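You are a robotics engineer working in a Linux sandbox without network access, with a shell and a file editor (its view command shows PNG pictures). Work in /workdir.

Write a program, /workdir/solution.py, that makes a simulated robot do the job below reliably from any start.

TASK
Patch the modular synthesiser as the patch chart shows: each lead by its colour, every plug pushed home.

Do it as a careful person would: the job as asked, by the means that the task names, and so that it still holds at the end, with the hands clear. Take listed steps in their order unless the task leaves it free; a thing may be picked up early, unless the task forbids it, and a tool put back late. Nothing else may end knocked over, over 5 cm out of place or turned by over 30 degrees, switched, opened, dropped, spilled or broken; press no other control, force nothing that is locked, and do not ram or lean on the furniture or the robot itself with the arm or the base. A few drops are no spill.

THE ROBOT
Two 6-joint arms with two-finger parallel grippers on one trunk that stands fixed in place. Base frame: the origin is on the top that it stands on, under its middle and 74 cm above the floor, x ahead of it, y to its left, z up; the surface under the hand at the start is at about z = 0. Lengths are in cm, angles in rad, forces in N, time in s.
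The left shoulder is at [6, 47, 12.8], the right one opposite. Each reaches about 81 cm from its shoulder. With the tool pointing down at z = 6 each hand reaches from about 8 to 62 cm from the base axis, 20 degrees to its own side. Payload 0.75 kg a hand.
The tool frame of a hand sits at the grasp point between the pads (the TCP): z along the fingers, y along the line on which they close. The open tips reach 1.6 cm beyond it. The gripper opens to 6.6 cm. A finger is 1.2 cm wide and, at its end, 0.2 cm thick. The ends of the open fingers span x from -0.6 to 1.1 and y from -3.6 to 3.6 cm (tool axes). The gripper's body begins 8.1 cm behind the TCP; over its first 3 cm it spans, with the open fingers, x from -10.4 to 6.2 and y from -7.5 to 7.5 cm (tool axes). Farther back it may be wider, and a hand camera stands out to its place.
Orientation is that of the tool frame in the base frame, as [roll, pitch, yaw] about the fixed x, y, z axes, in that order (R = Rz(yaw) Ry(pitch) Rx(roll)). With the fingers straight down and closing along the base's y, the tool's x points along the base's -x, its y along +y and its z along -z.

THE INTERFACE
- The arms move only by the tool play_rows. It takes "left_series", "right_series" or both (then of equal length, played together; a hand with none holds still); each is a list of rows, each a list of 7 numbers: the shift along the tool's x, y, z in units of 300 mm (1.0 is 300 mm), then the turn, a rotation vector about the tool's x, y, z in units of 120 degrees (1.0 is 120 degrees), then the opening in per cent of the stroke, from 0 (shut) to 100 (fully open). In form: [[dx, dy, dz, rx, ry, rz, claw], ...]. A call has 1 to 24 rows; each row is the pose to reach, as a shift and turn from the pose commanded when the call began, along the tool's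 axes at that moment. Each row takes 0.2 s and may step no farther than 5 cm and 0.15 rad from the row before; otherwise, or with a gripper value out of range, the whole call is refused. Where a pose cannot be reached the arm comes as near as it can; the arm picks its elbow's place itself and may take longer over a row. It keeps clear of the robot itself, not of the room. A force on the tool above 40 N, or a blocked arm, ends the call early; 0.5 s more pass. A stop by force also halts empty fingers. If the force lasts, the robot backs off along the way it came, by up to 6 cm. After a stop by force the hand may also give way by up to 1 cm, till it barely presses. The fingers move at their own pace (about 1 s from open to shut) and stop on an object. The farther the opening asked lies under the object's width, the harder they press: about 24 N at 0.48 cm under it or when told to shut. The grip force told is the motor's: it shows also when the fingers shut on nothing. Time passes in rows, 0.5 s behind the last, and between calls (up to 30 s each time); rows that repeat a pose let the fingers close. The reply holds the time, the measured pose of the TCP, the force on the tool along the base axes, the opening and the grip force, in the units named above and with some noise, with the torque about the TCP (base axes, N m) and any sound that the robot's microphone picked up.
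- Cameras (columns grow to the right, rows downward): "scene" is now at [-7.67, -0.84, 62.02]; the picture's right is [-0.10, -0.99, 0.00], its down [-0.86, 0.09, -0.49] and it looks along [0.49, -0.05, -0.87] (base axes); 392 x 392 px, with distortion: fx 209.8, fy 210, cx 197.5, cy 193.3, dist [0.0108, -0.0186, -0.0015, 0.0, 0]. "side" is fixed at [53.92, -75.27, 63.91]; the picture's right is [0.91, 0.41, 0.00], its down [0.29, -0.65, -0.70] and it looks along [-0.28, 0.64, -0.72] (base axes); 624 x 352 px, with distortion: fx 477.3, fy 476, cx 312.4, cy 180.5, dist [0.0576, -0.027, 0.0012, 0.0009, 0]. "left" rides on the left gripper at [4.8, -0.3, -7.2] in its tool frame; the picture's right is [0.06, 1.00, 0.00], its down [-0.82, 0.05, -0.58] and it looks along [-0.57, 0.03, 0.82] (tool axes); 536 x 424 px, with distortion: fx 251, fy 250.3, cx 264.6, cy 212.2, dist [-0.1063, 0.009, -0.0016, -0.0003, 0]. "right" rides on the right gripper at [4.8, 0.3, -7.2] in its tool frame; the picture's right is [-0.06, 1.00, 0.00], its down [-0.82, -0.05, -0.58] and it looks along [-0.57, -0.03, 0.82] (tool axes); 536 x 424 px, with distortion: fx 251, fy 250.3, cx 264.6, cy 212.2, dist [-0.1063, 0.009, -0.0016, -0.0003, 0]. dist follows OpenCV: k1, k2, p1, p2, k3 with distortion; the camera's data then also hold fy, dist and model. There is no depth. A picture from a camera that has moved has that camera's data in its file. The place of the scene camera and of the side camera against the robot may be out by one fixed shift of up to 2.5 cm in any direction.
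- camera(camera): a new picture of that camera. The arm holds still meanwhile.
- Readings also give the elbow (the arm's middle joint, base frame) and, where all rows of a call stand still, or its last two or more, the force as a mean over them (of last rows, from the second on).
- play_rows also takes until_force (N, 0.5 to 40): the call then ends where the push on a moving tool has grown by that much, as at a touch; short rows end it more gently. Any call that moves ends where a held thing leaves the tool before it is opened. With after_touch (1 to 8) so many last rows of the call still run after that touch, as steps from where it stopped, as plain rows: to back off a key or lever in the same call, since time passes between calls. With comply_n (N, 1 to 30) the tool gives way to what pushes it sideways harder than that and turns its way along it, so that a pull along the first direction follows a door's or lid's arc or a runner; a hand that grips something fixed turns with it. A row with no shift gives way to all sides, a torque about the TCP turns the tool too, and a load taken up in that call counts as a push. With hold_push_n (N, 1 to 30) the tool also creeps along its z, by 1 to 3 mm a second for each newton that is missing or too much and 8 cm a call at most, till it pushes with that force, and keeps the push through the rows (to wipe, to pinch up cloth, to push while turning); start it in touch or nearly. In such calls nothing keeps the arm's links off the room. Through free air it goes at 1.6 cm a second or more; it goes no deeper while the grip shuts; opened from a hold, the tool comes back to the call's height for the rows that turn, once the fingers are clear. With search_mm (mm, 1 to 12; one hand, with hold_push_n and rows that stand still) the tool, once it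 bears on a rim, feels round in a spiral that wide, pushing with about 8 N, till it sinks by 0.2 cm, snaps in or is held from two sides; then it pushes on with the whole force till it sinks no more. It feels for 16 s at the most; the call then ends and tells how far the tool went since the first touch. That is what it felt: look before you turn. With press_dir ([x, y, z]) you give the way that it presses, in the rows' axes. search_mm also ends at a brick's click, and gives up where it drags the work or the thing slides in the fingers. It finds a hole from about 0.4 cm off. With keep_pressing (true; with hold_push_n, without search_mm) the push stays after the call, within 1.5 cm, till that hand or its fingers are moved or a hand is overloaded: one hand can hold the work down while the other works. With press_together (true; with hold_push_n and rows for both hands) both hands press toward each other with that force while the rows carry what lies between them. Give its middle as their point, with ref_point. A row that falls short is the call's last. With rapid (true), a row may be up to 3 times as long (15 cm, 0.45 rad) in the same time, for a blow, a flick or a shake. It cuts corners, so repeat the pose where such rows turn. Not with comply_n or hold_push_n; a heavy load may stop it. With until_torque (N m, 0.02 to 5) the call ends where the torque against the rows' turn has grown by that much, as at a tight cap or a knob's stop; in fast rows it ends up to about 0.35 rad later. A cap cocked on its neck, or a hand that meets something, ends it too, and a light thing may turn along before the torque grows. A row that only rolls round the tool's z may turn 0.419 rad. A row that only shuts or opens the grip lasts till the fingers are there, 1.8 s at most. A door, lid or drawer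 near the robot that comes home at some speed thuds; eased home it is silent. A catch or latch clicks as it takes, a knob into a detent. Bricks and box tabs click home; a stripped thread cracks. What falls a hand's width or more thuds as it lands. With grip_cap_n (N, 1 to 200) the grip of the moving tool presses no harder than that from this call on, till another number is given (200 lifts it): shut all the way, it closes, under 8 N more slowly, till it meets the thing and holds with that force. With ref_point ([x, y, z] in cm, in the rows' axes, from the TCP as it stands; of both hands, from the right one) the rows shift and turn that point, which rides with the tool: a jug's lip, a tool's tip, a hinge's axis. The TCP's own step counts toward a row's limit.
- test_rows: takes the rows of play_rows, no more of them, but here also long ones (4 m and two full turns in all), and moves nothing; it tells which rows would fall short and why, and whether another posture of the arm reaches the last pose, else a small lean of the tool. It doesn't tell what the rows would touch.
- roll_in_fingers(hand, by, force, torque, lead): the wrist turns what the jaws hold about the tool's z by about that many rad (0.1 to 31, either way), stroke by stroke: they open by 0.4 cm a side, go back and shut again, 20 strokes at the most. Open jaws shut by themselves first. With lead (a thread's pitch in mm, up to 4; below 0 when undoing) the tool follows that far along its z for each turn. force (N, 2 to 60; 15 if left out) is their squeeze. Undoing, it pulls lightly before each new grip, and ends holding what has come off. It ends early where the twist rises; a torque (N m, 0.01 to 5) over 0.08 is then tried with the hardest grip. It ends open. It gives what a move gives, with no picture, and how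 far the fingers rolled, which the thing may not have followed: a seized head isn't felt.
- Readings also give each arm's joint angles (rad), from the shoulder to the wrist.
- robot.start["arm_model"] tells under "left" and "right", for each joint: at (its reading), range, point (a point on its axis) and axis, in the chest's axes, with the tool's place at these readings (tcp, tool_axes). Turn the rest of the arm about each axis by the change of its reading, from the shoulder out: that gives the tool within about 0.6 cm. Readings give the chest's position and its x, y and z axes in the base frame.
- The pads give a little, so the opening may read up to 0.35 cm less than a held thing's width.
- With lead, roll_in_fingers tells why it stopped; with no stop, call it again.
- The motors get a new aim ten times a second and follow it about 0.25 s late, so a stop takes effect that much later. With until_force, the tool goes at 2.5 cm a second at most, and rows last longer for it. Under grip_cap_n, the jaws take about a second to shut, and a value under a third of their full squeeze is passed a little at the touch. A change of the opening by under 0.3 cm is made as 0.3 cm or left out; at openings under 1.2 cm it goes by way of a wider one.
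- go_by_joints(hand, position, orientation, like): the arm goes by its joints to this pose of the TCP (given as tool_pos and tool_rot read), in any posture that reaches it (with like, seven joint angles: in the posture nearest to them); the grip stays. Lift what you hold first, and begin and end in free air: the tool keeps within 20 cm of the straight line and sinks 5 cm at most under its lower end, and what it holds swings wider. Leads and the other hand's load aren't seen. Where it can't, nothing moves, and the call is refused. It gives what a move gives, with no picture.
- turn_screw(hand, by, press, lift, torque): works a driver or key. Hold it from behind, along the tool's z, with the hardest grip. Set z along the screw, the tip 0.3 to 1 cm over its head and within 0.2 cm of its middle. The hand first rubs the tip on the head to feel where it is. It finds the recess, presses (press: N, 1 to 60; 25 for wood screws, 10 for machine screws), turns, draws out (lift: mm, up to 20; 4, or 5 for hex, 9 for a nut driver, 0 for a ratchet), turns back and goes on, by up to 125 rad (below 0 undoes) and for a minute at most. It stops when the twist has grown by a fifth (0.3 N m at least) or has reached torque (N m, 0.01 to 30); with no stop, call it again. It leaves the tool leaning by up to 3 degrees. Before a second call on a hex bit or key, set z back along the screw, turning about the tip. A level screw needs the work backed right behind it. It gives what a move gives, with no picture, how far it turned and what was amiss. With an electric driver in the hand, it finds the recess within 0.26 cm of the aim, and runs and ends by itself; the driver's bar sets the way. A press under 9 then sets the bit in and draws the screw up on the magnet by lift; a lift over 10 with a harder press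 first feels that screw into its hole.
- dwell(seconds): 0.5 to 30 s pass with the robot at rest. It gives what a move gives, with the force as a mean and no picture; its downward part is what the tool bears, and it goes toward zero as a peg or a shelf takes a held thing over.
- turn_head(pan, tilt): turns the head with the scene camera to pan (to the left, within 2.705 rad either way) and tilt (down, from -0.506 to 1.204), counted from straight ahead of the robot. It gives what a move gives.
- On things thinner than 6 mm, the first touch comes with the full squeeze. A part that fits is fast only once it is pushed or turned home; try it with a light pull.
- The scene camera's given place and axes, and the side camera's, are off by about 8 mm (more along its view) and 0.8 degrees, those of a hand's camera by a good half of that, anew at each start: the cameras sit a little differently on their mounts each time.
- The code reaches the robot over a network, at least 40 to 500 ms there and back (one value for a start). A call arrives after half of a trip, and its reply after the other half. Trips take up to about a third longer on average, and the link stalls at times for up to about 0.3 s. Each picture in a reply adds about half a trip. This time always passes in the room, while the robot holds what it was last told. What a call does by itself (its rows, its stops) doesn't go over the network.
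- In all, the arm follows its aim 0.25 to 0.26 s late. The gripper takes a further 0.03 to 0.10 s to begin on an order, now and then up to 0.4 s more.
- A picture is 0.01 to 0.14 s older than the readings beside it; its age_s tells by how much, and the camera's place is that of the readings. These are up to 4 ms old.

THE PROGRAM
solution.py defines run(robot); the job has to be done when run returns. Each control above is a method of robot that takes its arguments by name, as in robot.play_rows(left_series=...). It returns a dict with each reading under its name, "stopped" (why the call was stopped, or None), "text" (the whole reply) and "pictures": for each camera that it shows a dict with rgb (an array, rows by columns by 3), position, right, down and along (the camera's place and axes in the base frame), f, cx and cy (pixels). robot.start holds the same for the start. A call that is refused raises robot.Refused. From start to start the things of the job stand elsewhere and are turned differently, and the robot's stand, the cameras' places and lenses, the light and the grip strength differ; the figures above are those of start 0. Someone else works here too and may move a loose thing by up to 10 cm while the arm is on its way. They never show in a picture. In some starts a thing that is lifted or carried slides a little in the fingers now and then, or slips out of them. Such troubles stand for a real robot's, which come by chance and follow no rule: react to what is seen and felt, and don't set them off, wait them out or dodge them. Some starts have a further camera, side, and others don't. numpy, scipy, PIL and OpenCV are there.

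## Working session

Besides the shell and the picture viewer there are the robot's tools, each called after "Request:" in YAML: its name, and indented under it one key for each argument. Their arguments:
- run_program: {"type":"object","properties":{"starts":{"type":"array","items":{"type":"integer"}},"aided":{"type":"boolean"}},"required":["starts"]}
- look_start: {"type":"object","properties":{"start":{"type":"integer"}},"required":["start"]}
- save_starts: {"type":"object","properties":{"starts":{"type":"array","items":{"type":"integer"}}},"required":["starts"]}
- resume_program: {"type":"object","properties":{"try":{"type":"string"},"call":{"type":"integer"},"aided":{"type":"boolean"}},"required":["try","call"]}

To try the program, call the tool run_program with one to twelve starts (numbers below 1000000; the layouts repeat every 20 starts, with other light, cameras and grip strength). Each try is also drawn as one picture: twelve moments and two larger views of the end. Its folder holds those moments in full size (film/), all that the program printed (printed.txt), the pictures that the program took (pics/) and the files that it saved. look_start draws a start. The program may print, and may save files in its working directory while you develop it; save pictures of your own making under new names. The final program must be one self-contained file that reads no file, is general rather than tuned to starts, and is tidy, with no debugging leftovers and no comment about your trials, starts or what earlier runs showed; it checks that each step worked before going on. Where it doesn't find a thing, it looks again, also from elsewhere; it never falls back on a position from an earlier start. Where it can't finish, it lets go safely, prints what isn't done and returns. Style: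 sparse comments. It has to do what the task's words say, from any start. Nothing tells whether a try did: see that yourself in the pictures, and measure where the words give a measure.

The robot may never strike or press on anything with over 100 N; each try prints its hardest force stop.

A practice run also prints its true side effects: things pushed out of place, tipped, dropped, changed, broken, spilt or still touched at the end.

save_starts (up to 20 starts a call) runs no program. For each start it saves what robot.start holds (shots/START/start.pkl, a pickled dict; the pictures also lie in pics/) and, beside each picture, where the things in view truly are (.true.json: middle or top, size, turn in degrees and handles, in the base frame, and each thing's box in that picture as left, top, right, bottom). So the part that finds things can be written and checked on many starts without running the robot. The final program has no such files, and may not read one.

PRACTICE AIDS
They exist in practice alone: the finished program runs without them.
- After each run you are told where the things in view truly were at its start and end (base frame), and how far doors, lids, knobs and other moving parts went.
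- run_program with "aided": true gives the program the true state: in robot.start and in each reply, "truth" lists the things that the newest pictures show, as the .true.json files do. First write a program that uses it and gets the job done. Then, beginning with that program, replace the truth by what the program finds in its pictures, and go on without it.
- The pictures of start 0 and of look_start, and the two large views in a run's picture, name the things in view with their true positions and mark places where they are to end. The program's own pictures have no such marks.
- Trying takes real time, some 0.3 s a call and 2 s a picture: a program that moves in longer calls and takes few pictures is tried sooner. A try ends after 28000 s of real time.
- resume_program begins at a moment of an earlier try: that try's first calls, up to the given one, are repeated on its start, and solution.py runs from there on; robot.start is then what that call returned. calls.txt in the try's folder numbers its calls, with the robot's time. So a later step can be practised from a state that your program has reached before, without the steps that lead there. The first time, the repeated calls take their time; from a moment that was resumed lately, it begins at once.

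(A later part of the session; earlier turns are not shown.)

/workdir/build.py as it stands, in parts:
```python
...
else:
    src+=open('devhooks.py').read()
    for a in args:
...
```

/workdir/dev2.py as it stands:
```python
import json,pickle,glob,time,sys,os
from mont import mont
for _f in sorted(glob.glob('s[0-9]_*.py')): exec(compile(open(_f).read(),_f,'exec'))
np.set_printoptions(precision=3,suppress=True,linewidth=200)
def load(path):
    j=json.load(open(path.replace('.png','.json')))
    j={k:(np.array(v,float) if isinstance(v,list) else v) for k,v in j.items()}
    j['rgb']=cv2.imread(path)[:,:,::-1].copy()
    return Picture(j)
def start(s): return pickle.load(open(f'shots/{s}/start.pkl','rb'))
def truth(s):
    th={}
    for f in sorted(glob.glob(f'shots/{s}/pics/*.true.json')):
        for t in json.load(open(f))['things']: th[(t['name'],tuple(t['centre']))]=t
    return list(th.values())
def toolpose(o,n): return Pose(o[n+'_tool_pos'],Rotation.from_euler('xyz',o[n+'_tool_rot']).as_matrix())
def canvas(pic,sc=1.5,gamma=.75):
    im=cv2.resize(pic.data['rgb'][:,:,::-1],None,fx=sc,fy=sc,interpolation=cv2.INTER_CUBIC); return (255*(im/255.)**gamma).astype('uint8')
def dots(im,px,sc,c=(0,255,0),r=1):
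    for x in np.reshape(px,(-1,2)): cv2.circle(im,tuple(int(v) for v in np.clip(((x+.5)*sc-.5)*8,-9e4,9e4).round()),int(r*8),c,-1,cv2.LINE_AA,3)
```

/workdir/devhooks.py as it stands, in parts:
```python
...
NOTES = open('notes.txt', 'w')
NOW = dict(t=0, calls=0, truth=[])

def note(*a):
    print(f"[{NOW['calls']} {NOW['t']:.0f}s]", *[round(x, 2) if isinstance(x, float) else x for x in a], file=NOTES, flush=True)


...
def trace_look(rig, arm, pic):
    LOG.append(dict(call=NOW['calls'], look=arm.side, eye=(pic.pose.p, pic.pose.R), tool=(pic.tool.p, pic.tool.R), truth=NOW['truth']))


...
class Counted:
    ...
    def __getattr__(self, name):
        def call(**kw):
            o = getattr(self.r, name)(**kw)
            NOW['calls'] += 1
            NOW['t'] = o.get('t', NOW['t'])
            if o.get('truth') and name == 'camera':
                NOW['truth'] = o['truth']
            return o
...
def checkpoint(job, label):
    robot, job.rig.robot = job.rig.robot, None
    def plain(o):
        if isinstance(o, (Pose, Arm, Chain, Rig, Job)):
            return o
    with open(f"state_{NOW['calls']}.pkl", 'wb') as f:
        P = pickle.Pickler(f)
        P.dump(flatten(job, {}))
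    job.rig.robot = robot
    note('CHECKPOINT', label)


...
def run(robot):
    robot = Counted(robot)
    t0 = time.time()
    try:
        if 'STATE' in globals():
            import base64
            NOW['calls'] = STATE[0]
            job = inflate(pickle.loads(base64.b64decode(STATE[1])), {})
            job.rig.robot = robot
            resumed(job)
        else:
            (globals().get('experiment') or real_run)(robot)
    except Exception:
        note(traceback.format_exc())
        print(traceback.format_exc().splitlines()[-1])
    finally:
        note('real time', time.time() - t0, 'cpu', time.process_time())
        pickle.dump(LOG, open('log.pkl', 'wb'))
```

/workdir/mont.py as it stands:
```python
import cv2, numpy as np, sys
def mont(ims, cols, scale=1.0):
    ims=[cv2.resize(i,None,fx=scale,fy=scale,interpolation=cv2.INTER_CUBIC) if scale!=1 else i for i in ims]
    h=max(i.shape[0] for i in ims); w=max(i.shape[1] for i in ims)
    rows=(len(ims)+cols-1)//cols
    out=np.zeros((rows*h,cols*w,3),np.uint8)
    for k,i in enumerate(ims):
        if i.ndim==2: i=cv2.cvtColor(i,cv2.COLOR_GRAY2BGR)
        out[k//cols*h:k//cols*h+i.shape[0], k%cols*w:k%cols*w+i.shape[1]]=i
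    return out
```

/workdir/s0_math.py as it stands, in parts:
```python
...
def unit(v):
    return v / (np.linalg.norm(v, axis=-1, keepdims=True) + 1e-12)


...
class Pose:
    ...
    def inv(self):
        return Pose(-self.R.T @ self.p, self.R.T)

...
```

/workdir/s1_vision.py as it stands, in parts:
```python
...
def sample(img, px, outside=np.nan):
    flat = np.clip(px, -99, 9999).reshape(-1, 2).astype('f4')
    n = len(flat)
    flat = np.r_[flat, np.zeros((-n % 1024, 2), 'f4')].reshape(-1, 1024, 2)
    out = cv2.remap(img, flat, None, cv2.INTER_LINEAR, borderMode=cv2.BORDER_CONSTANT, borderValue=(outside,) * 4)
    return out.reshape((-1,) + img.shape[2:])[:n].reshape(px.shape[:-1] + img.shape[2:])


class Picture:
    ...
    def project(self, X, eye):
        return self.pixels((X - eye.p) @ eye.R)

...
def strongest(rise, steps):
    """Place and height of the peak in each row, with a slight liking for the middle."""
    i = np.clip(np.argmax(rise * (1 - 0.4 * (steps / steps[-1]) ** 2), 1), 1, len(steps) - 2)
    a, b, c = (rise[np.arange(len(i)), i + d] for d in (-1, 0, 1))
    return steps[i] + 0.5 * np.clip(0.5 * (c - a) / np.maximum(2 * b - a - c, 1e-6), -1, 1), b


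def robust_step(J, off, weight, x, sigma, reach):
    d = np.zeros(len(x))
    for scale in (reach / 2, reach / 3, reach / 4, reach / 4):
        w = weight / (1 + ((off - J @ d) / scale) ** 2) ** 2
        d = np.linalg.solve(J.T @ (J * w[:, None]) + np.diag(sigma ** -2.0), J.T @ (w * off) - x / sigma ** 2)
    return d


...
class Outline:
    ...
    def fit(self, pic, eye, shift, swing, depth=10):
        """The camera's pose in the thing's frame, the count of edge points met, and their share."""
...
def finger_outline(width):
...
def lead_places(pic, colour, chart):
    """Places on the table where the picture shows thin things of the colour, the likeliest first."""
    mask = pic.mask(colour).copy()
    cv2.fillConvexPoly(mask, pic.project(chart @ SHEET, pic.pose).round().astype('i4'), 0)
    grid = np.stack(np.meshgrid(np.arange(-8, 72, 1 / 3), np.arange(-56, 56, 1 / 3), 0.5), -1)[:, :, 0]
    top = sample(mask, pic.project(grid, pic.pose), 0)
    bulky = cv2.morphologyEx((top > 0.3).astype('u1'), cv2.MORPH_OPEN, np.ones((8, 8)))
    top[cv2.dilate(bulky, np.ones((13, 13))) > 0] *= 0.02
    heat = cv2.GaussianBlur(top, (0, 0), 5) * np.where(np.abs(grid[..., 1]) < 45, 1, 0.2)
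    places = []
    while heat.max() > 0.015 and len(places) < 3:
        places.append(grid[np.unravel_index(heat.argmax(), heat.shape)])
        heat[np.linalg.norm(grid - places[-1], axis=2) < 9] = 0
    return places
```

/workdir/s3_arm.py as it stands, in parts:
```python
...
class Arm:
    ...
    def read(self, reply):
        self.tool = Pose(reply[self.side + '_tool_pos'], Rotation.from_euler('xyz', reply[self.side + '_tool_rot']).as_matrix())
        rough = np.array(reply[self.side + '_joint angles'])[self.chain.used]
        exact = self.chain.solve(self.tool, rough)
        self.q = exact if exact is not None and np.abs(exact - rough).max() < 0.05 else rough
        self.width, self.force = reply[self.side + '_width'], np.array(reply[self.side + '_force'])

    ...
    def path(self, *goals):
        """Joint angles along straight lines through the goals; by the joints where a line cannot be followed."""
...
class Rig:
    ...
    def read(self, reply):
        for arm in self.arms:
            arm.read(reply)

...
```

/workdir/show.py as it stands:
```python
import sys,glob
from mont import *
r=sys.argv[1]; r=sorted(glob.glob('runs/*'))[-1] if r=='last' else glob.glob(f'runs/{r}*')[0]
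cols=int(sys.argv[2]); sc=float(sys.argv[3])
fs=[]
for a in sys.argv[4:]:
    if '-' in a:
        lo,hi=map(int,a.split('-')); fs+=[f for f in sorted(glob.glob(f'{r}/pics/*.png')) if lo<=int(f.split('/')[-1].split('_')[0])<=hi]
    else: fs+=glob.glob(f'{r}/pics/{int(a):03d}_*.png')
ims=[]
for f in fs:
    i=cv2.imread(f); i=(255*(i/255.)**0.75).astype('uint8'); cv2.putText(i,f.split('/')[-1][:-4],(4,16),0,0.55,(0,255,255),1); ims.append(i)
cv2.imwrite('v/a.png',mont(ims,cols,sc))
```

```bash
cd /workdir && sed -i 's/< 45, 1, 0.2)/< 45, 1, 0.05)/; s/heat.max() > 0.015/heat.max() > 0.008/' s1_vision.py && cat > t10.py <<'E'
exec(open('dev2.py').read())
pics=[]
for r in sorted(glob.glob('runs/006*')):
    L=[e for e in pickle.load(open(r+'/log.pkl','rb')) if 'look' in e]
    for e in L:
        if e is L[1]: continue
        pic=load(f"{r}/pics/{e['call']:03d}_{e['look']}.png") if os.path.exists(f"{r}/pics/{e['call']:03d}_{e['look']}.png") else None
        pics.append((pic,Pose(*e['tool']).inv()@Pose(*e['eye'])))
for s in range(0,20,2):
    st=start(s); pic=Picture(st['pictures']['left']); pics.append((pic,toolpose(st,'left').inv()@pic.pose))
def resid(pic,F,e):
    px=pic.project(F.P,e); n=unit(pic.project(F.P+.02*F.T,e)-px)[:,::-1]*[1,-1]; n*=np.sign(((pic.project(F.P+F.N*.3,e)-px)*n).sum(1))[:,None]
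    s=np.arange(-6,6.1,.5); pr=sample(pic.plain,px[:,None]+s[None,:,None]*n[:,None]); off,h=strongest(np.nan_to_num(pr[:,4:]-pr[:,:-4]),s[2:-2])
    return np.where(h>.12,off,np.nan),px,n
for it in range(4):
    F=finger_outline(6.6); E=[F.fit(p,e,.55,.008) for p,e in pics]; R=[resid(p,F,e[0]) for (p,_),e in zip(pics,E)]
    print(np.round([e[2] for e in E],2)); print(np.nanmedian([r[0] for r in R],0).round(1)[:len(F.P)//2:2])
    free=[(1,2),(2,0),(3,1),(4,1)]; Js=[]; F0=FINGER.copy(); n0=len(F.P)
    for i,j in free:
        FINGER=F0.copy(); FINGER[i,j]+=1e-4; G=finger_outline(6.6)
        Js.append(np.concatenate([((p.project(G.P,e[0])-r[1])*r[2]).sum(1)*1e4 for (p,_),e,r in zip(pics,E,R)]))
    off=np.concatenate([r[0] for r in R]); ok=np.isfinite(off)
    d=robust_step(np.array(Js).T[ok],off[ok],np.ones(ok.sum()),np.zeros(4),np.ones(4),6)
    FINGER=F0.copy()
    for (i,j),v in zip(free,d): FINGER[i,j]+=v
    print(FINGER.ravel())
D=np.array([e[0].p-p[1].p for e,p in zip(E,pics)]); print(D[:8],D.mean(0),D.std(0))
ims=[]
for k in (1,3):
    im=canvas(pics[k][0],3); dots(im,pics[k][0].project(F.P,E[k][0]),3); ims.append(im[420:900,200:1400])
cv2.imwrite('v/a.png',mont(ims,1))
E
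ls runs/006_start30/pics; python3 t10.py
```

```text
000_left.json
000_left.png
000_right.json
000_right.png
000_scene.json
000_scene.png
000_side.json
000_side.png
002_scene.json
002_scene.png
003_left.json
003_left.png
004_right.json
004_right.png
006_right.json
006_right.pngTraceback (most recent call last):
  File "/workdir/t10.py", line 16, in <module>
    F=finger_outline(6.6); E=[F.fit(p,e,.55,.008) for p,e in pics]; R=[resid(p,F,e[0]) for (p,_),e in zip(pics,E)]
                              ~~~~~^^^^^^^^^^^^^^
  File "s1_vision.py", line 132, in fit
    x = narrow_down(lambda xs, k: self.contrast(pic, lambda P: seen(xs, P), 1.2 * 0.6 ** k), sigma, 5, 600)
  File "s1_vision.py", line 82, in narrow_down
    best = xs[np.argsort(0.5 * ((xs / sigma) ** 2).sum(1) - score(xs, k))[:35]]
                                                            ~~~~~^^^^^^^
  File "s1_vision.py", line 132, in <lambda>
    x = narrow_down(lambda xs, k: self.contrast(pic, lambda P: seen(xs, P), 1.2 * 0.6 ** k), sigma, 5, 600)
                                  ~~~~~~~~~~~~~^^^^^^^^^^^^^^^^^^^^^^^^^^^^^^^^^^^^^^^^^^^^
  File "s1_vision.py", line 108, in contrast
    d = sample(pic.plain, seen(self.P[use] + step)) - sample(pic.plain, seen(self.P[use] - step))
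               ^^^^^^^^^
AttributeError: 'NoneType' object has no attribute 'plain'
```

View /workdir/v/a.png

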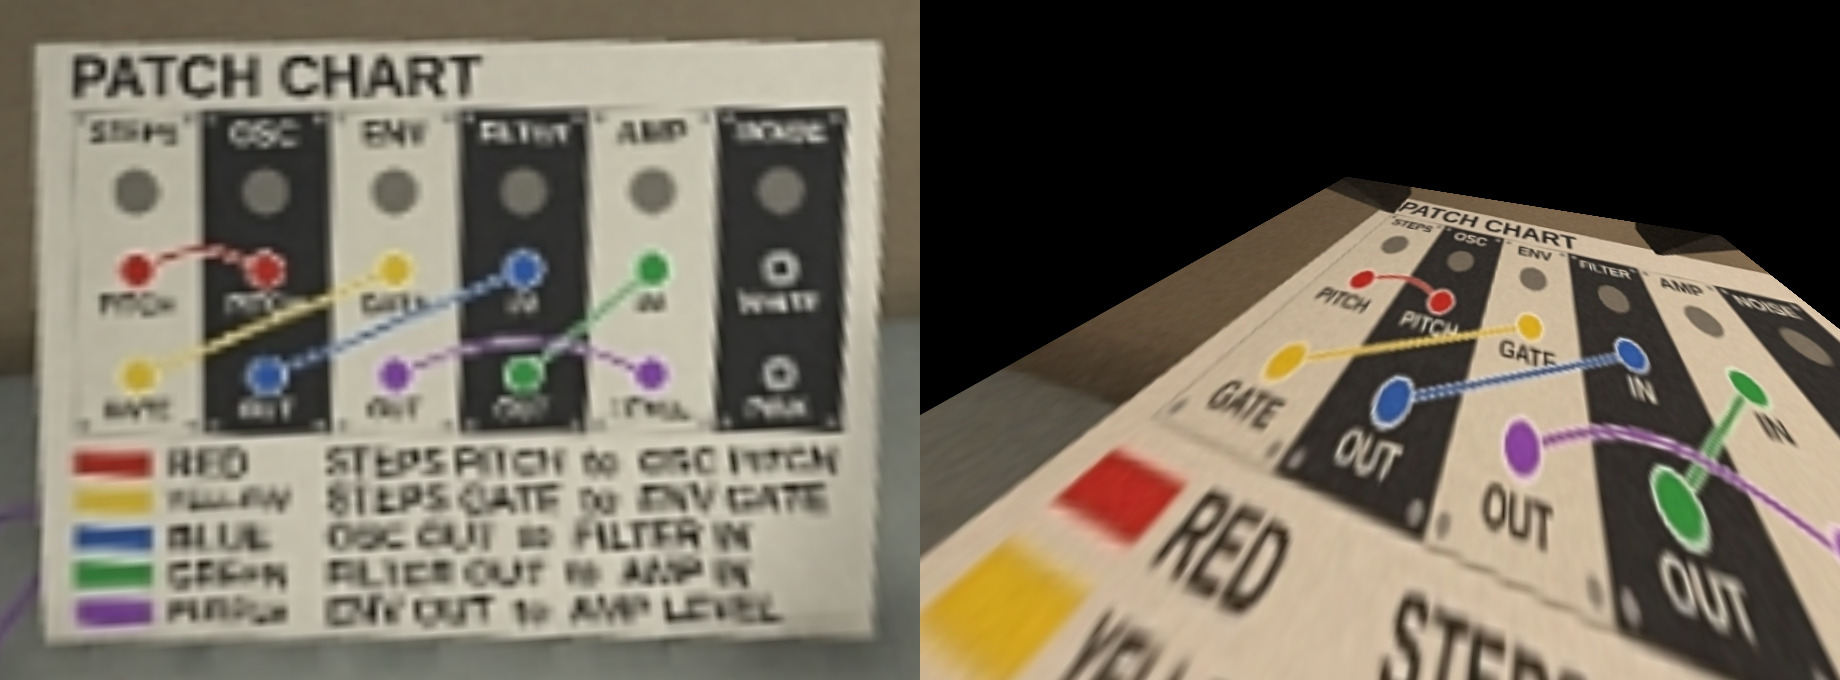

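```bash
cd /workdir && for r in runs/006*; do ls $r/pics | grep png | grep -v 000_ | tr '\n' ' '; cat $r/calls.txt | tr '\n' ';'; echo; done; cat runs/006_start30/pics/006_right.json | head -c 700
```

```text
002_scene.png 003_left.png 004_right.png 006_right.png 1 3.4 s play_rows;2 3.6 s camera;3 4.0 s camera;4 4.3 s camera;5 8.2 s play_rows;6 8.5 s camera;
002_scene.png 003_left.png 004_right.png 007_right.png 1 3.2 s play_rows;2 3.7 s camera;3 4.3 s camera;4 4.9 s camera;5 9.3 s play_rows;6 9.7 s camera;
002_scene.png 003_left.png 004_right.png 006_right.png 1 3.1 s play_rows;2 3.4 s camera;3 3.8 s camera;4 4.2 s camera;5 8.3 s play_rows;6 8.5 s camera;
002_scene.png 003_left.png 004_right.png 006_right.png 1 3.0 s play_rows;2 3.2 s camera;3 3.5 s camera;4 3.9 s camera;5 7.8 s play_rows;6 8.0 s camera;
{"position": [21.04, -7.55, 29.59], "right": [0.0338, 0.9974, 0.0632], "down": [-0.0106, -0.063, 0.998], "along": [0.9993, -0.0344, 0.0084], "f": 251.0, "cx": 264.6, "cy": 212.2, "fy": 250.3, "dist": [-0.1063, 0.009, -0.0016, -0.0003, 0], "model": "radial", "age_s": 0.023}
```

```bash
cd /workdir && python3 - <<'E'
s=open('devhooks.py').read()
s=s.replace("NOW = dict(t=0, calls=0, truth=[])","NOW = dict(t=0, calls=0, pics=0, truth=[])")
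s=s.replace("""[{NOW['calls']} {NOW['t']:.0f}s]""","""[{NOW['calls']} p{NOW['pics']}]""")
s=s.replace("            NOW['calls'] += 1\n","            NOW['calls'] += 1\n            NOW['pics'] += name == 'camera'\n")
s=s.replace("look=arm.side,","pic=NOW['pics'], look=arm.side,")
s=s.replace("""    def plain(o):
        if isinstance(o, (Pose, Arm, Chain, Rig, Job)):
            return o
""","").replace("note('CHECKPOINT', label)","note('CHECKPOINT', label, 't', NOW['t'])").replace("note('real time',","note('t', NOW['t'], 'real time',")
open('devhooks.py','w').write(s)
open('dev2.py','a').write('''def rundir(r): return sorted(glob.glob('runs/*'),key=os.path.getmtime)[-1] if r=='last' else sorted(glob.glob(f'runs/{r}*'))[0]
def picfiles(r): return [None]+[f for f in sorted(glob.glob(rundir(r)+'/pics/*.png'),key=lambda f:int(f.split('/')[-1].split('_')[0])) if '/000_' not in f]
def runlog(r): return pickle.load(open(rundir(r)+'/log.pkl','rb'))
def runpic(r,k):
    pic=load(picfiles(r)[k])
    for e in runlog(r):
        if e.get('pic')==k and 'look' in e: pic.pose,pic.tool,pic.truth=Pose(*e['eye']),Pose(*e['tool']),e['truth']
    return pic
''')
open('show.py','w').write('''exec(open('dev2.py').read())
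r=sys.argv[1]; cols=int(sys.argv[2]); sc=float(sys.argv[3]); F=picfiles(r); ks=[]
for a in sys.argv[4:]:
    a=[int(x) for x in a.split('-')]; ks+=range(a[0],min(a[-1],len(F)-1)+1)
marks={}
if os.path.exists(rundir(r)+'/log.pkl'):
    for e in runlog(r):
        if 'marks' in e: marks.setdefault(e['pic'],[]).append(e['marks'])
ims=[]
for k in ks:
    i=cv2.imread(F[k]); i=cv2.resize((255*(i/255.)**0.75).astype('uint8'),None,fx=sc,fy=sc,interpolation=cv2.INTER_CUBIC if sc>1 else cv2.INTER_AREA)
    for px,c in marks.get(k,[]): dots(i,px,sc,c,.6)
    if os.environ.get('TOP'): i=i[:int(int(os.environ['TOP'])*sc)].copy()
    cv2.putText(i,f"p{k} {F[k].split('_')[-1][:-4]}",(4,16),0,0.55,(0,255,255),1); ims.append(i)
cv2.imwrite('v/a.png',mont(ims,cols))
''')
s=open('t10.py').read()
s=s.replace('''pic=load(f"{r}/pics/{e['call']:03d}_{e['look']}.png") if os.path.exists(f"{r}/pics/{e['call']:03d}_{e['look']}.png") else None''','''pic=load(picfiles(r[5:])[2 if e is L[0] else 4])''')
open('t10.py','w').write(s)
E
python3 t10.py
```

```text
[0.5  0.47 0.48 0.55 0.59 0.48 0.59 0.52 0.55 0.52 0.58 0.47 0.35 0.23 0.55 0.34 0.53 0.23]
[-0.  -0.2 -0.  -0.1 -0.   0.1  0.2  0.1  0.1  0.9  1.4  1.   0.7  0.4  0.2 -0.  -0.1 -0.8 -1.1 -1.5 -1.9 -2.2 -2.2 -1.7 -0.7 -0.2  0.   0.1  0.4  0.4  1.   1.7  2.2]
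[ 0.81   0.     1.66  -0.1    0.     1.642 -0.813  0.    -1.4    0.81  -0.021  1.66   1.04   1.227 -0.4  ]
[0.63 0.51 0.6  0.71 0.6  0.6  0.68 0.65 0.72 0.73 0.62 0.61 0.54 0.24 0.72 0.55 0.61 0.32]
[-0.  -0.1 -0.1 -0.1 -0.  -0.   0.   0.  -0.   0.7  1.5  1.3  1.1  0.8  0.7  0.5  0.2 -0.  -0.3 -0.4 -0.6 -1.  -1.3 -1.1 -0.6 -0.2  0.1  0.3  0.1  0.1  1.1  1.1  1.3  1.7]
[ 0.81   0.     1.66  -0.1    0.     1.667 -0.803  0.    -1.4    0.81  -0.16   1.66   1.04   1.388 -0.4  ]
[0.64 0.59 0.7  0.76 0.66 0.64 0.77 0.67 0.8  0.83 0.69 0.72 0.77 0.66 0.77 0.46 0.65 0.29]
[ 0.3 -0.  -0.  -0.1 -0.  -0.  -0.1 -0.  -0.   0.5  1.6  1.4  1.2  1.   0.9  0.7  0.5  0.3  0.  -0.  -0.2 -0.6  0.3 -0.8 -0.3 -0.   0.1  0.1  0.1  0.   0.1  0.   0.1  0.1  0.1]
[ 0.81   0.     1.66  -0.1    0.     1.676 -0.808  0.    -1.4    0.81  -0.19   1.66   1.04   1.41  -0.4  ]
[0.71 0.59 0.7  0.76 0.65 0.67 0.74 0.69 0.81 0.81 0.7  0.69 0.6  0.72 0.78 0.45 0.65 0.3 ]
[ 0.   0.  -0.  -0.  -0.  -0.  -0.1 -0.1 -0.1  0.5  1.6  1.4  1.2  0.9  0.9  0.7  0.4  0.3 -0.  -0.1 -0.4 -0.6  1.2 -0.6 -0.2  0.1  0.1  0.   0.1  0.  -0.   0.   0.   0.   0. ]
[ 0.81   0.     1.66  -0.1    0.     1.683 -0.807  0.    -1.4    0.81  -0.191  1.66   1.04   1.415 -0.4  ]
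[[-0.407 -0.238 -0.246]
 [-0.331  0.198  0.109]
 [-0.312  0.359  0.037]
 [ 0.127 -0.107 -0.449]
 [-0.689  0.034  0.831]
 [-0.505 -0.236  0.3  ]
 [-0.401  0.026  0.242]
 [-0.115  0.311 -0.002]] [-0.243  0.028  0.108] [0.324 0.287 0.43 ]
```

View /workdir/v/a.png

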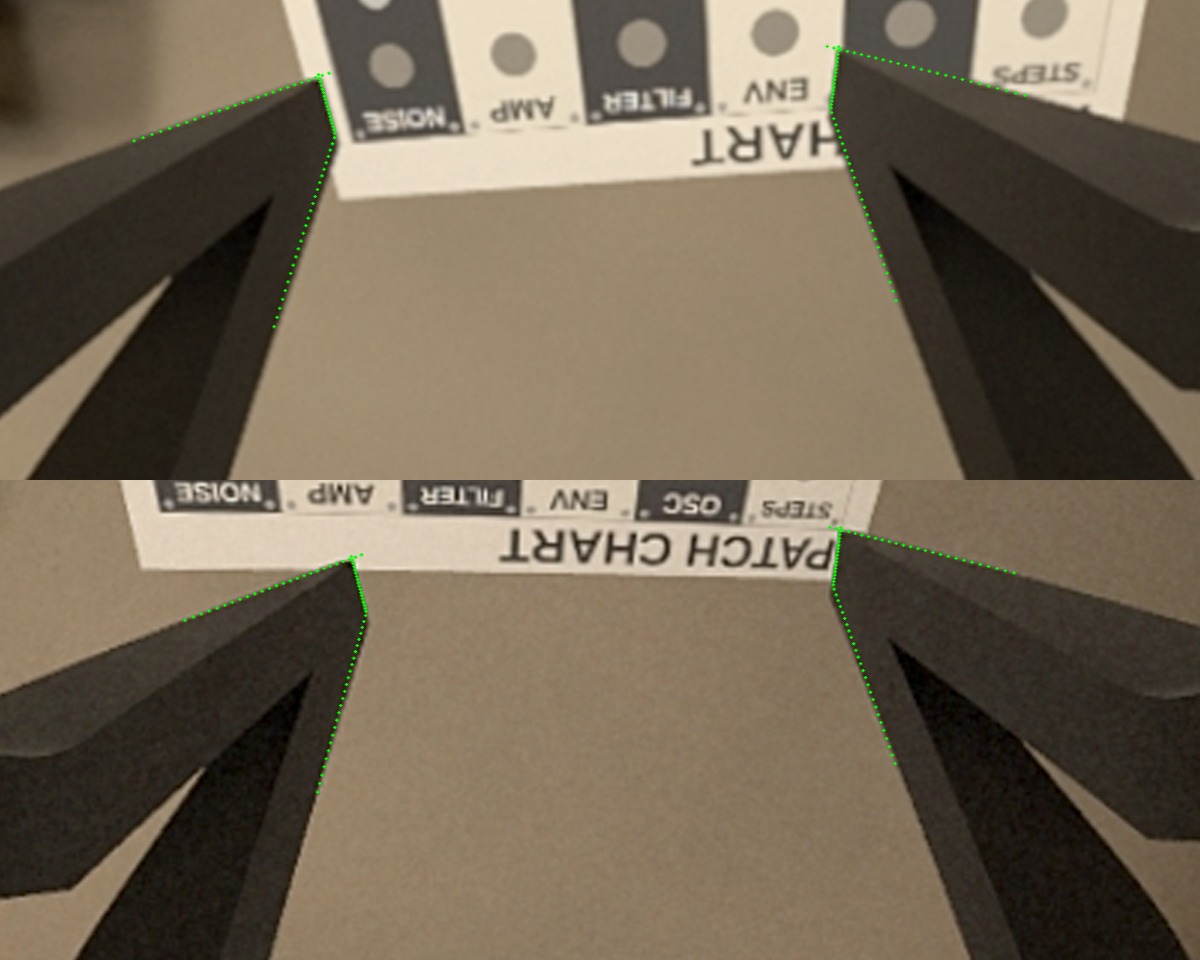

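```bash
cd /workdir && sed -i 's/^FINGER = .*/FINGER = np.array([[1.0, 0, 1.6], [-0.08, 0, 1.6], [-0.62, 0, -1.4], [1.04, 0.08, 1.25], [1.24, 1.41, -0.46]])/' s1_vision.py && sed -i 's/free=.*; Js=/free=[(1,0),(2,0),(3,1),(4,1)]; Js=/' t10.py && python3 t10.py | tail -12
```

```text
[ 1.     0.     1.6   -0.074  0.     1.6   -0.593  0.    -1.4    1.04   0.086  1.25   1.24   1.375 -0.46 ]
[0.98 0.86 0.93 0.97 0.95 0.94 0.94 0.95 0.99 0.94 0.93 0.92 0.96 0.82 0.8  0.92 0.89 0.4 ]
[ 0.5  0.1  0.1  0.   0.1  0.1  0.1  0.1  0.   0.  -0.1  0.  -0.   0.  -0.  -0.  -0.1 -0.1 -0.  -0.1  0.  -0.2 -0.1 -0.3 -0.   0.   0.   0.   0.   0.   0.  -0.   0.  -0. ]
[ 1.     0.     1.6   -0.074  0.     1.6   -0.59   0.    -1.4    1.04   0.087  1.25   1.24   1.374 -0.46 ]
[[-0.242 -0.197 -0.177]
 [-0.129  0.139  0.045]
 [-0.131  0.37  -0.021]
 [ 0.313 -0.106 -0.514]
 [-0.507  0.052  0.865]
 [-0.317 -0.212  0.317]
 [-0.224  0.031  0.228]
 [ 0.076  0.247 -0.072]] [-0.061  0.024  0.049] [0.325 0.258 0.414]
```

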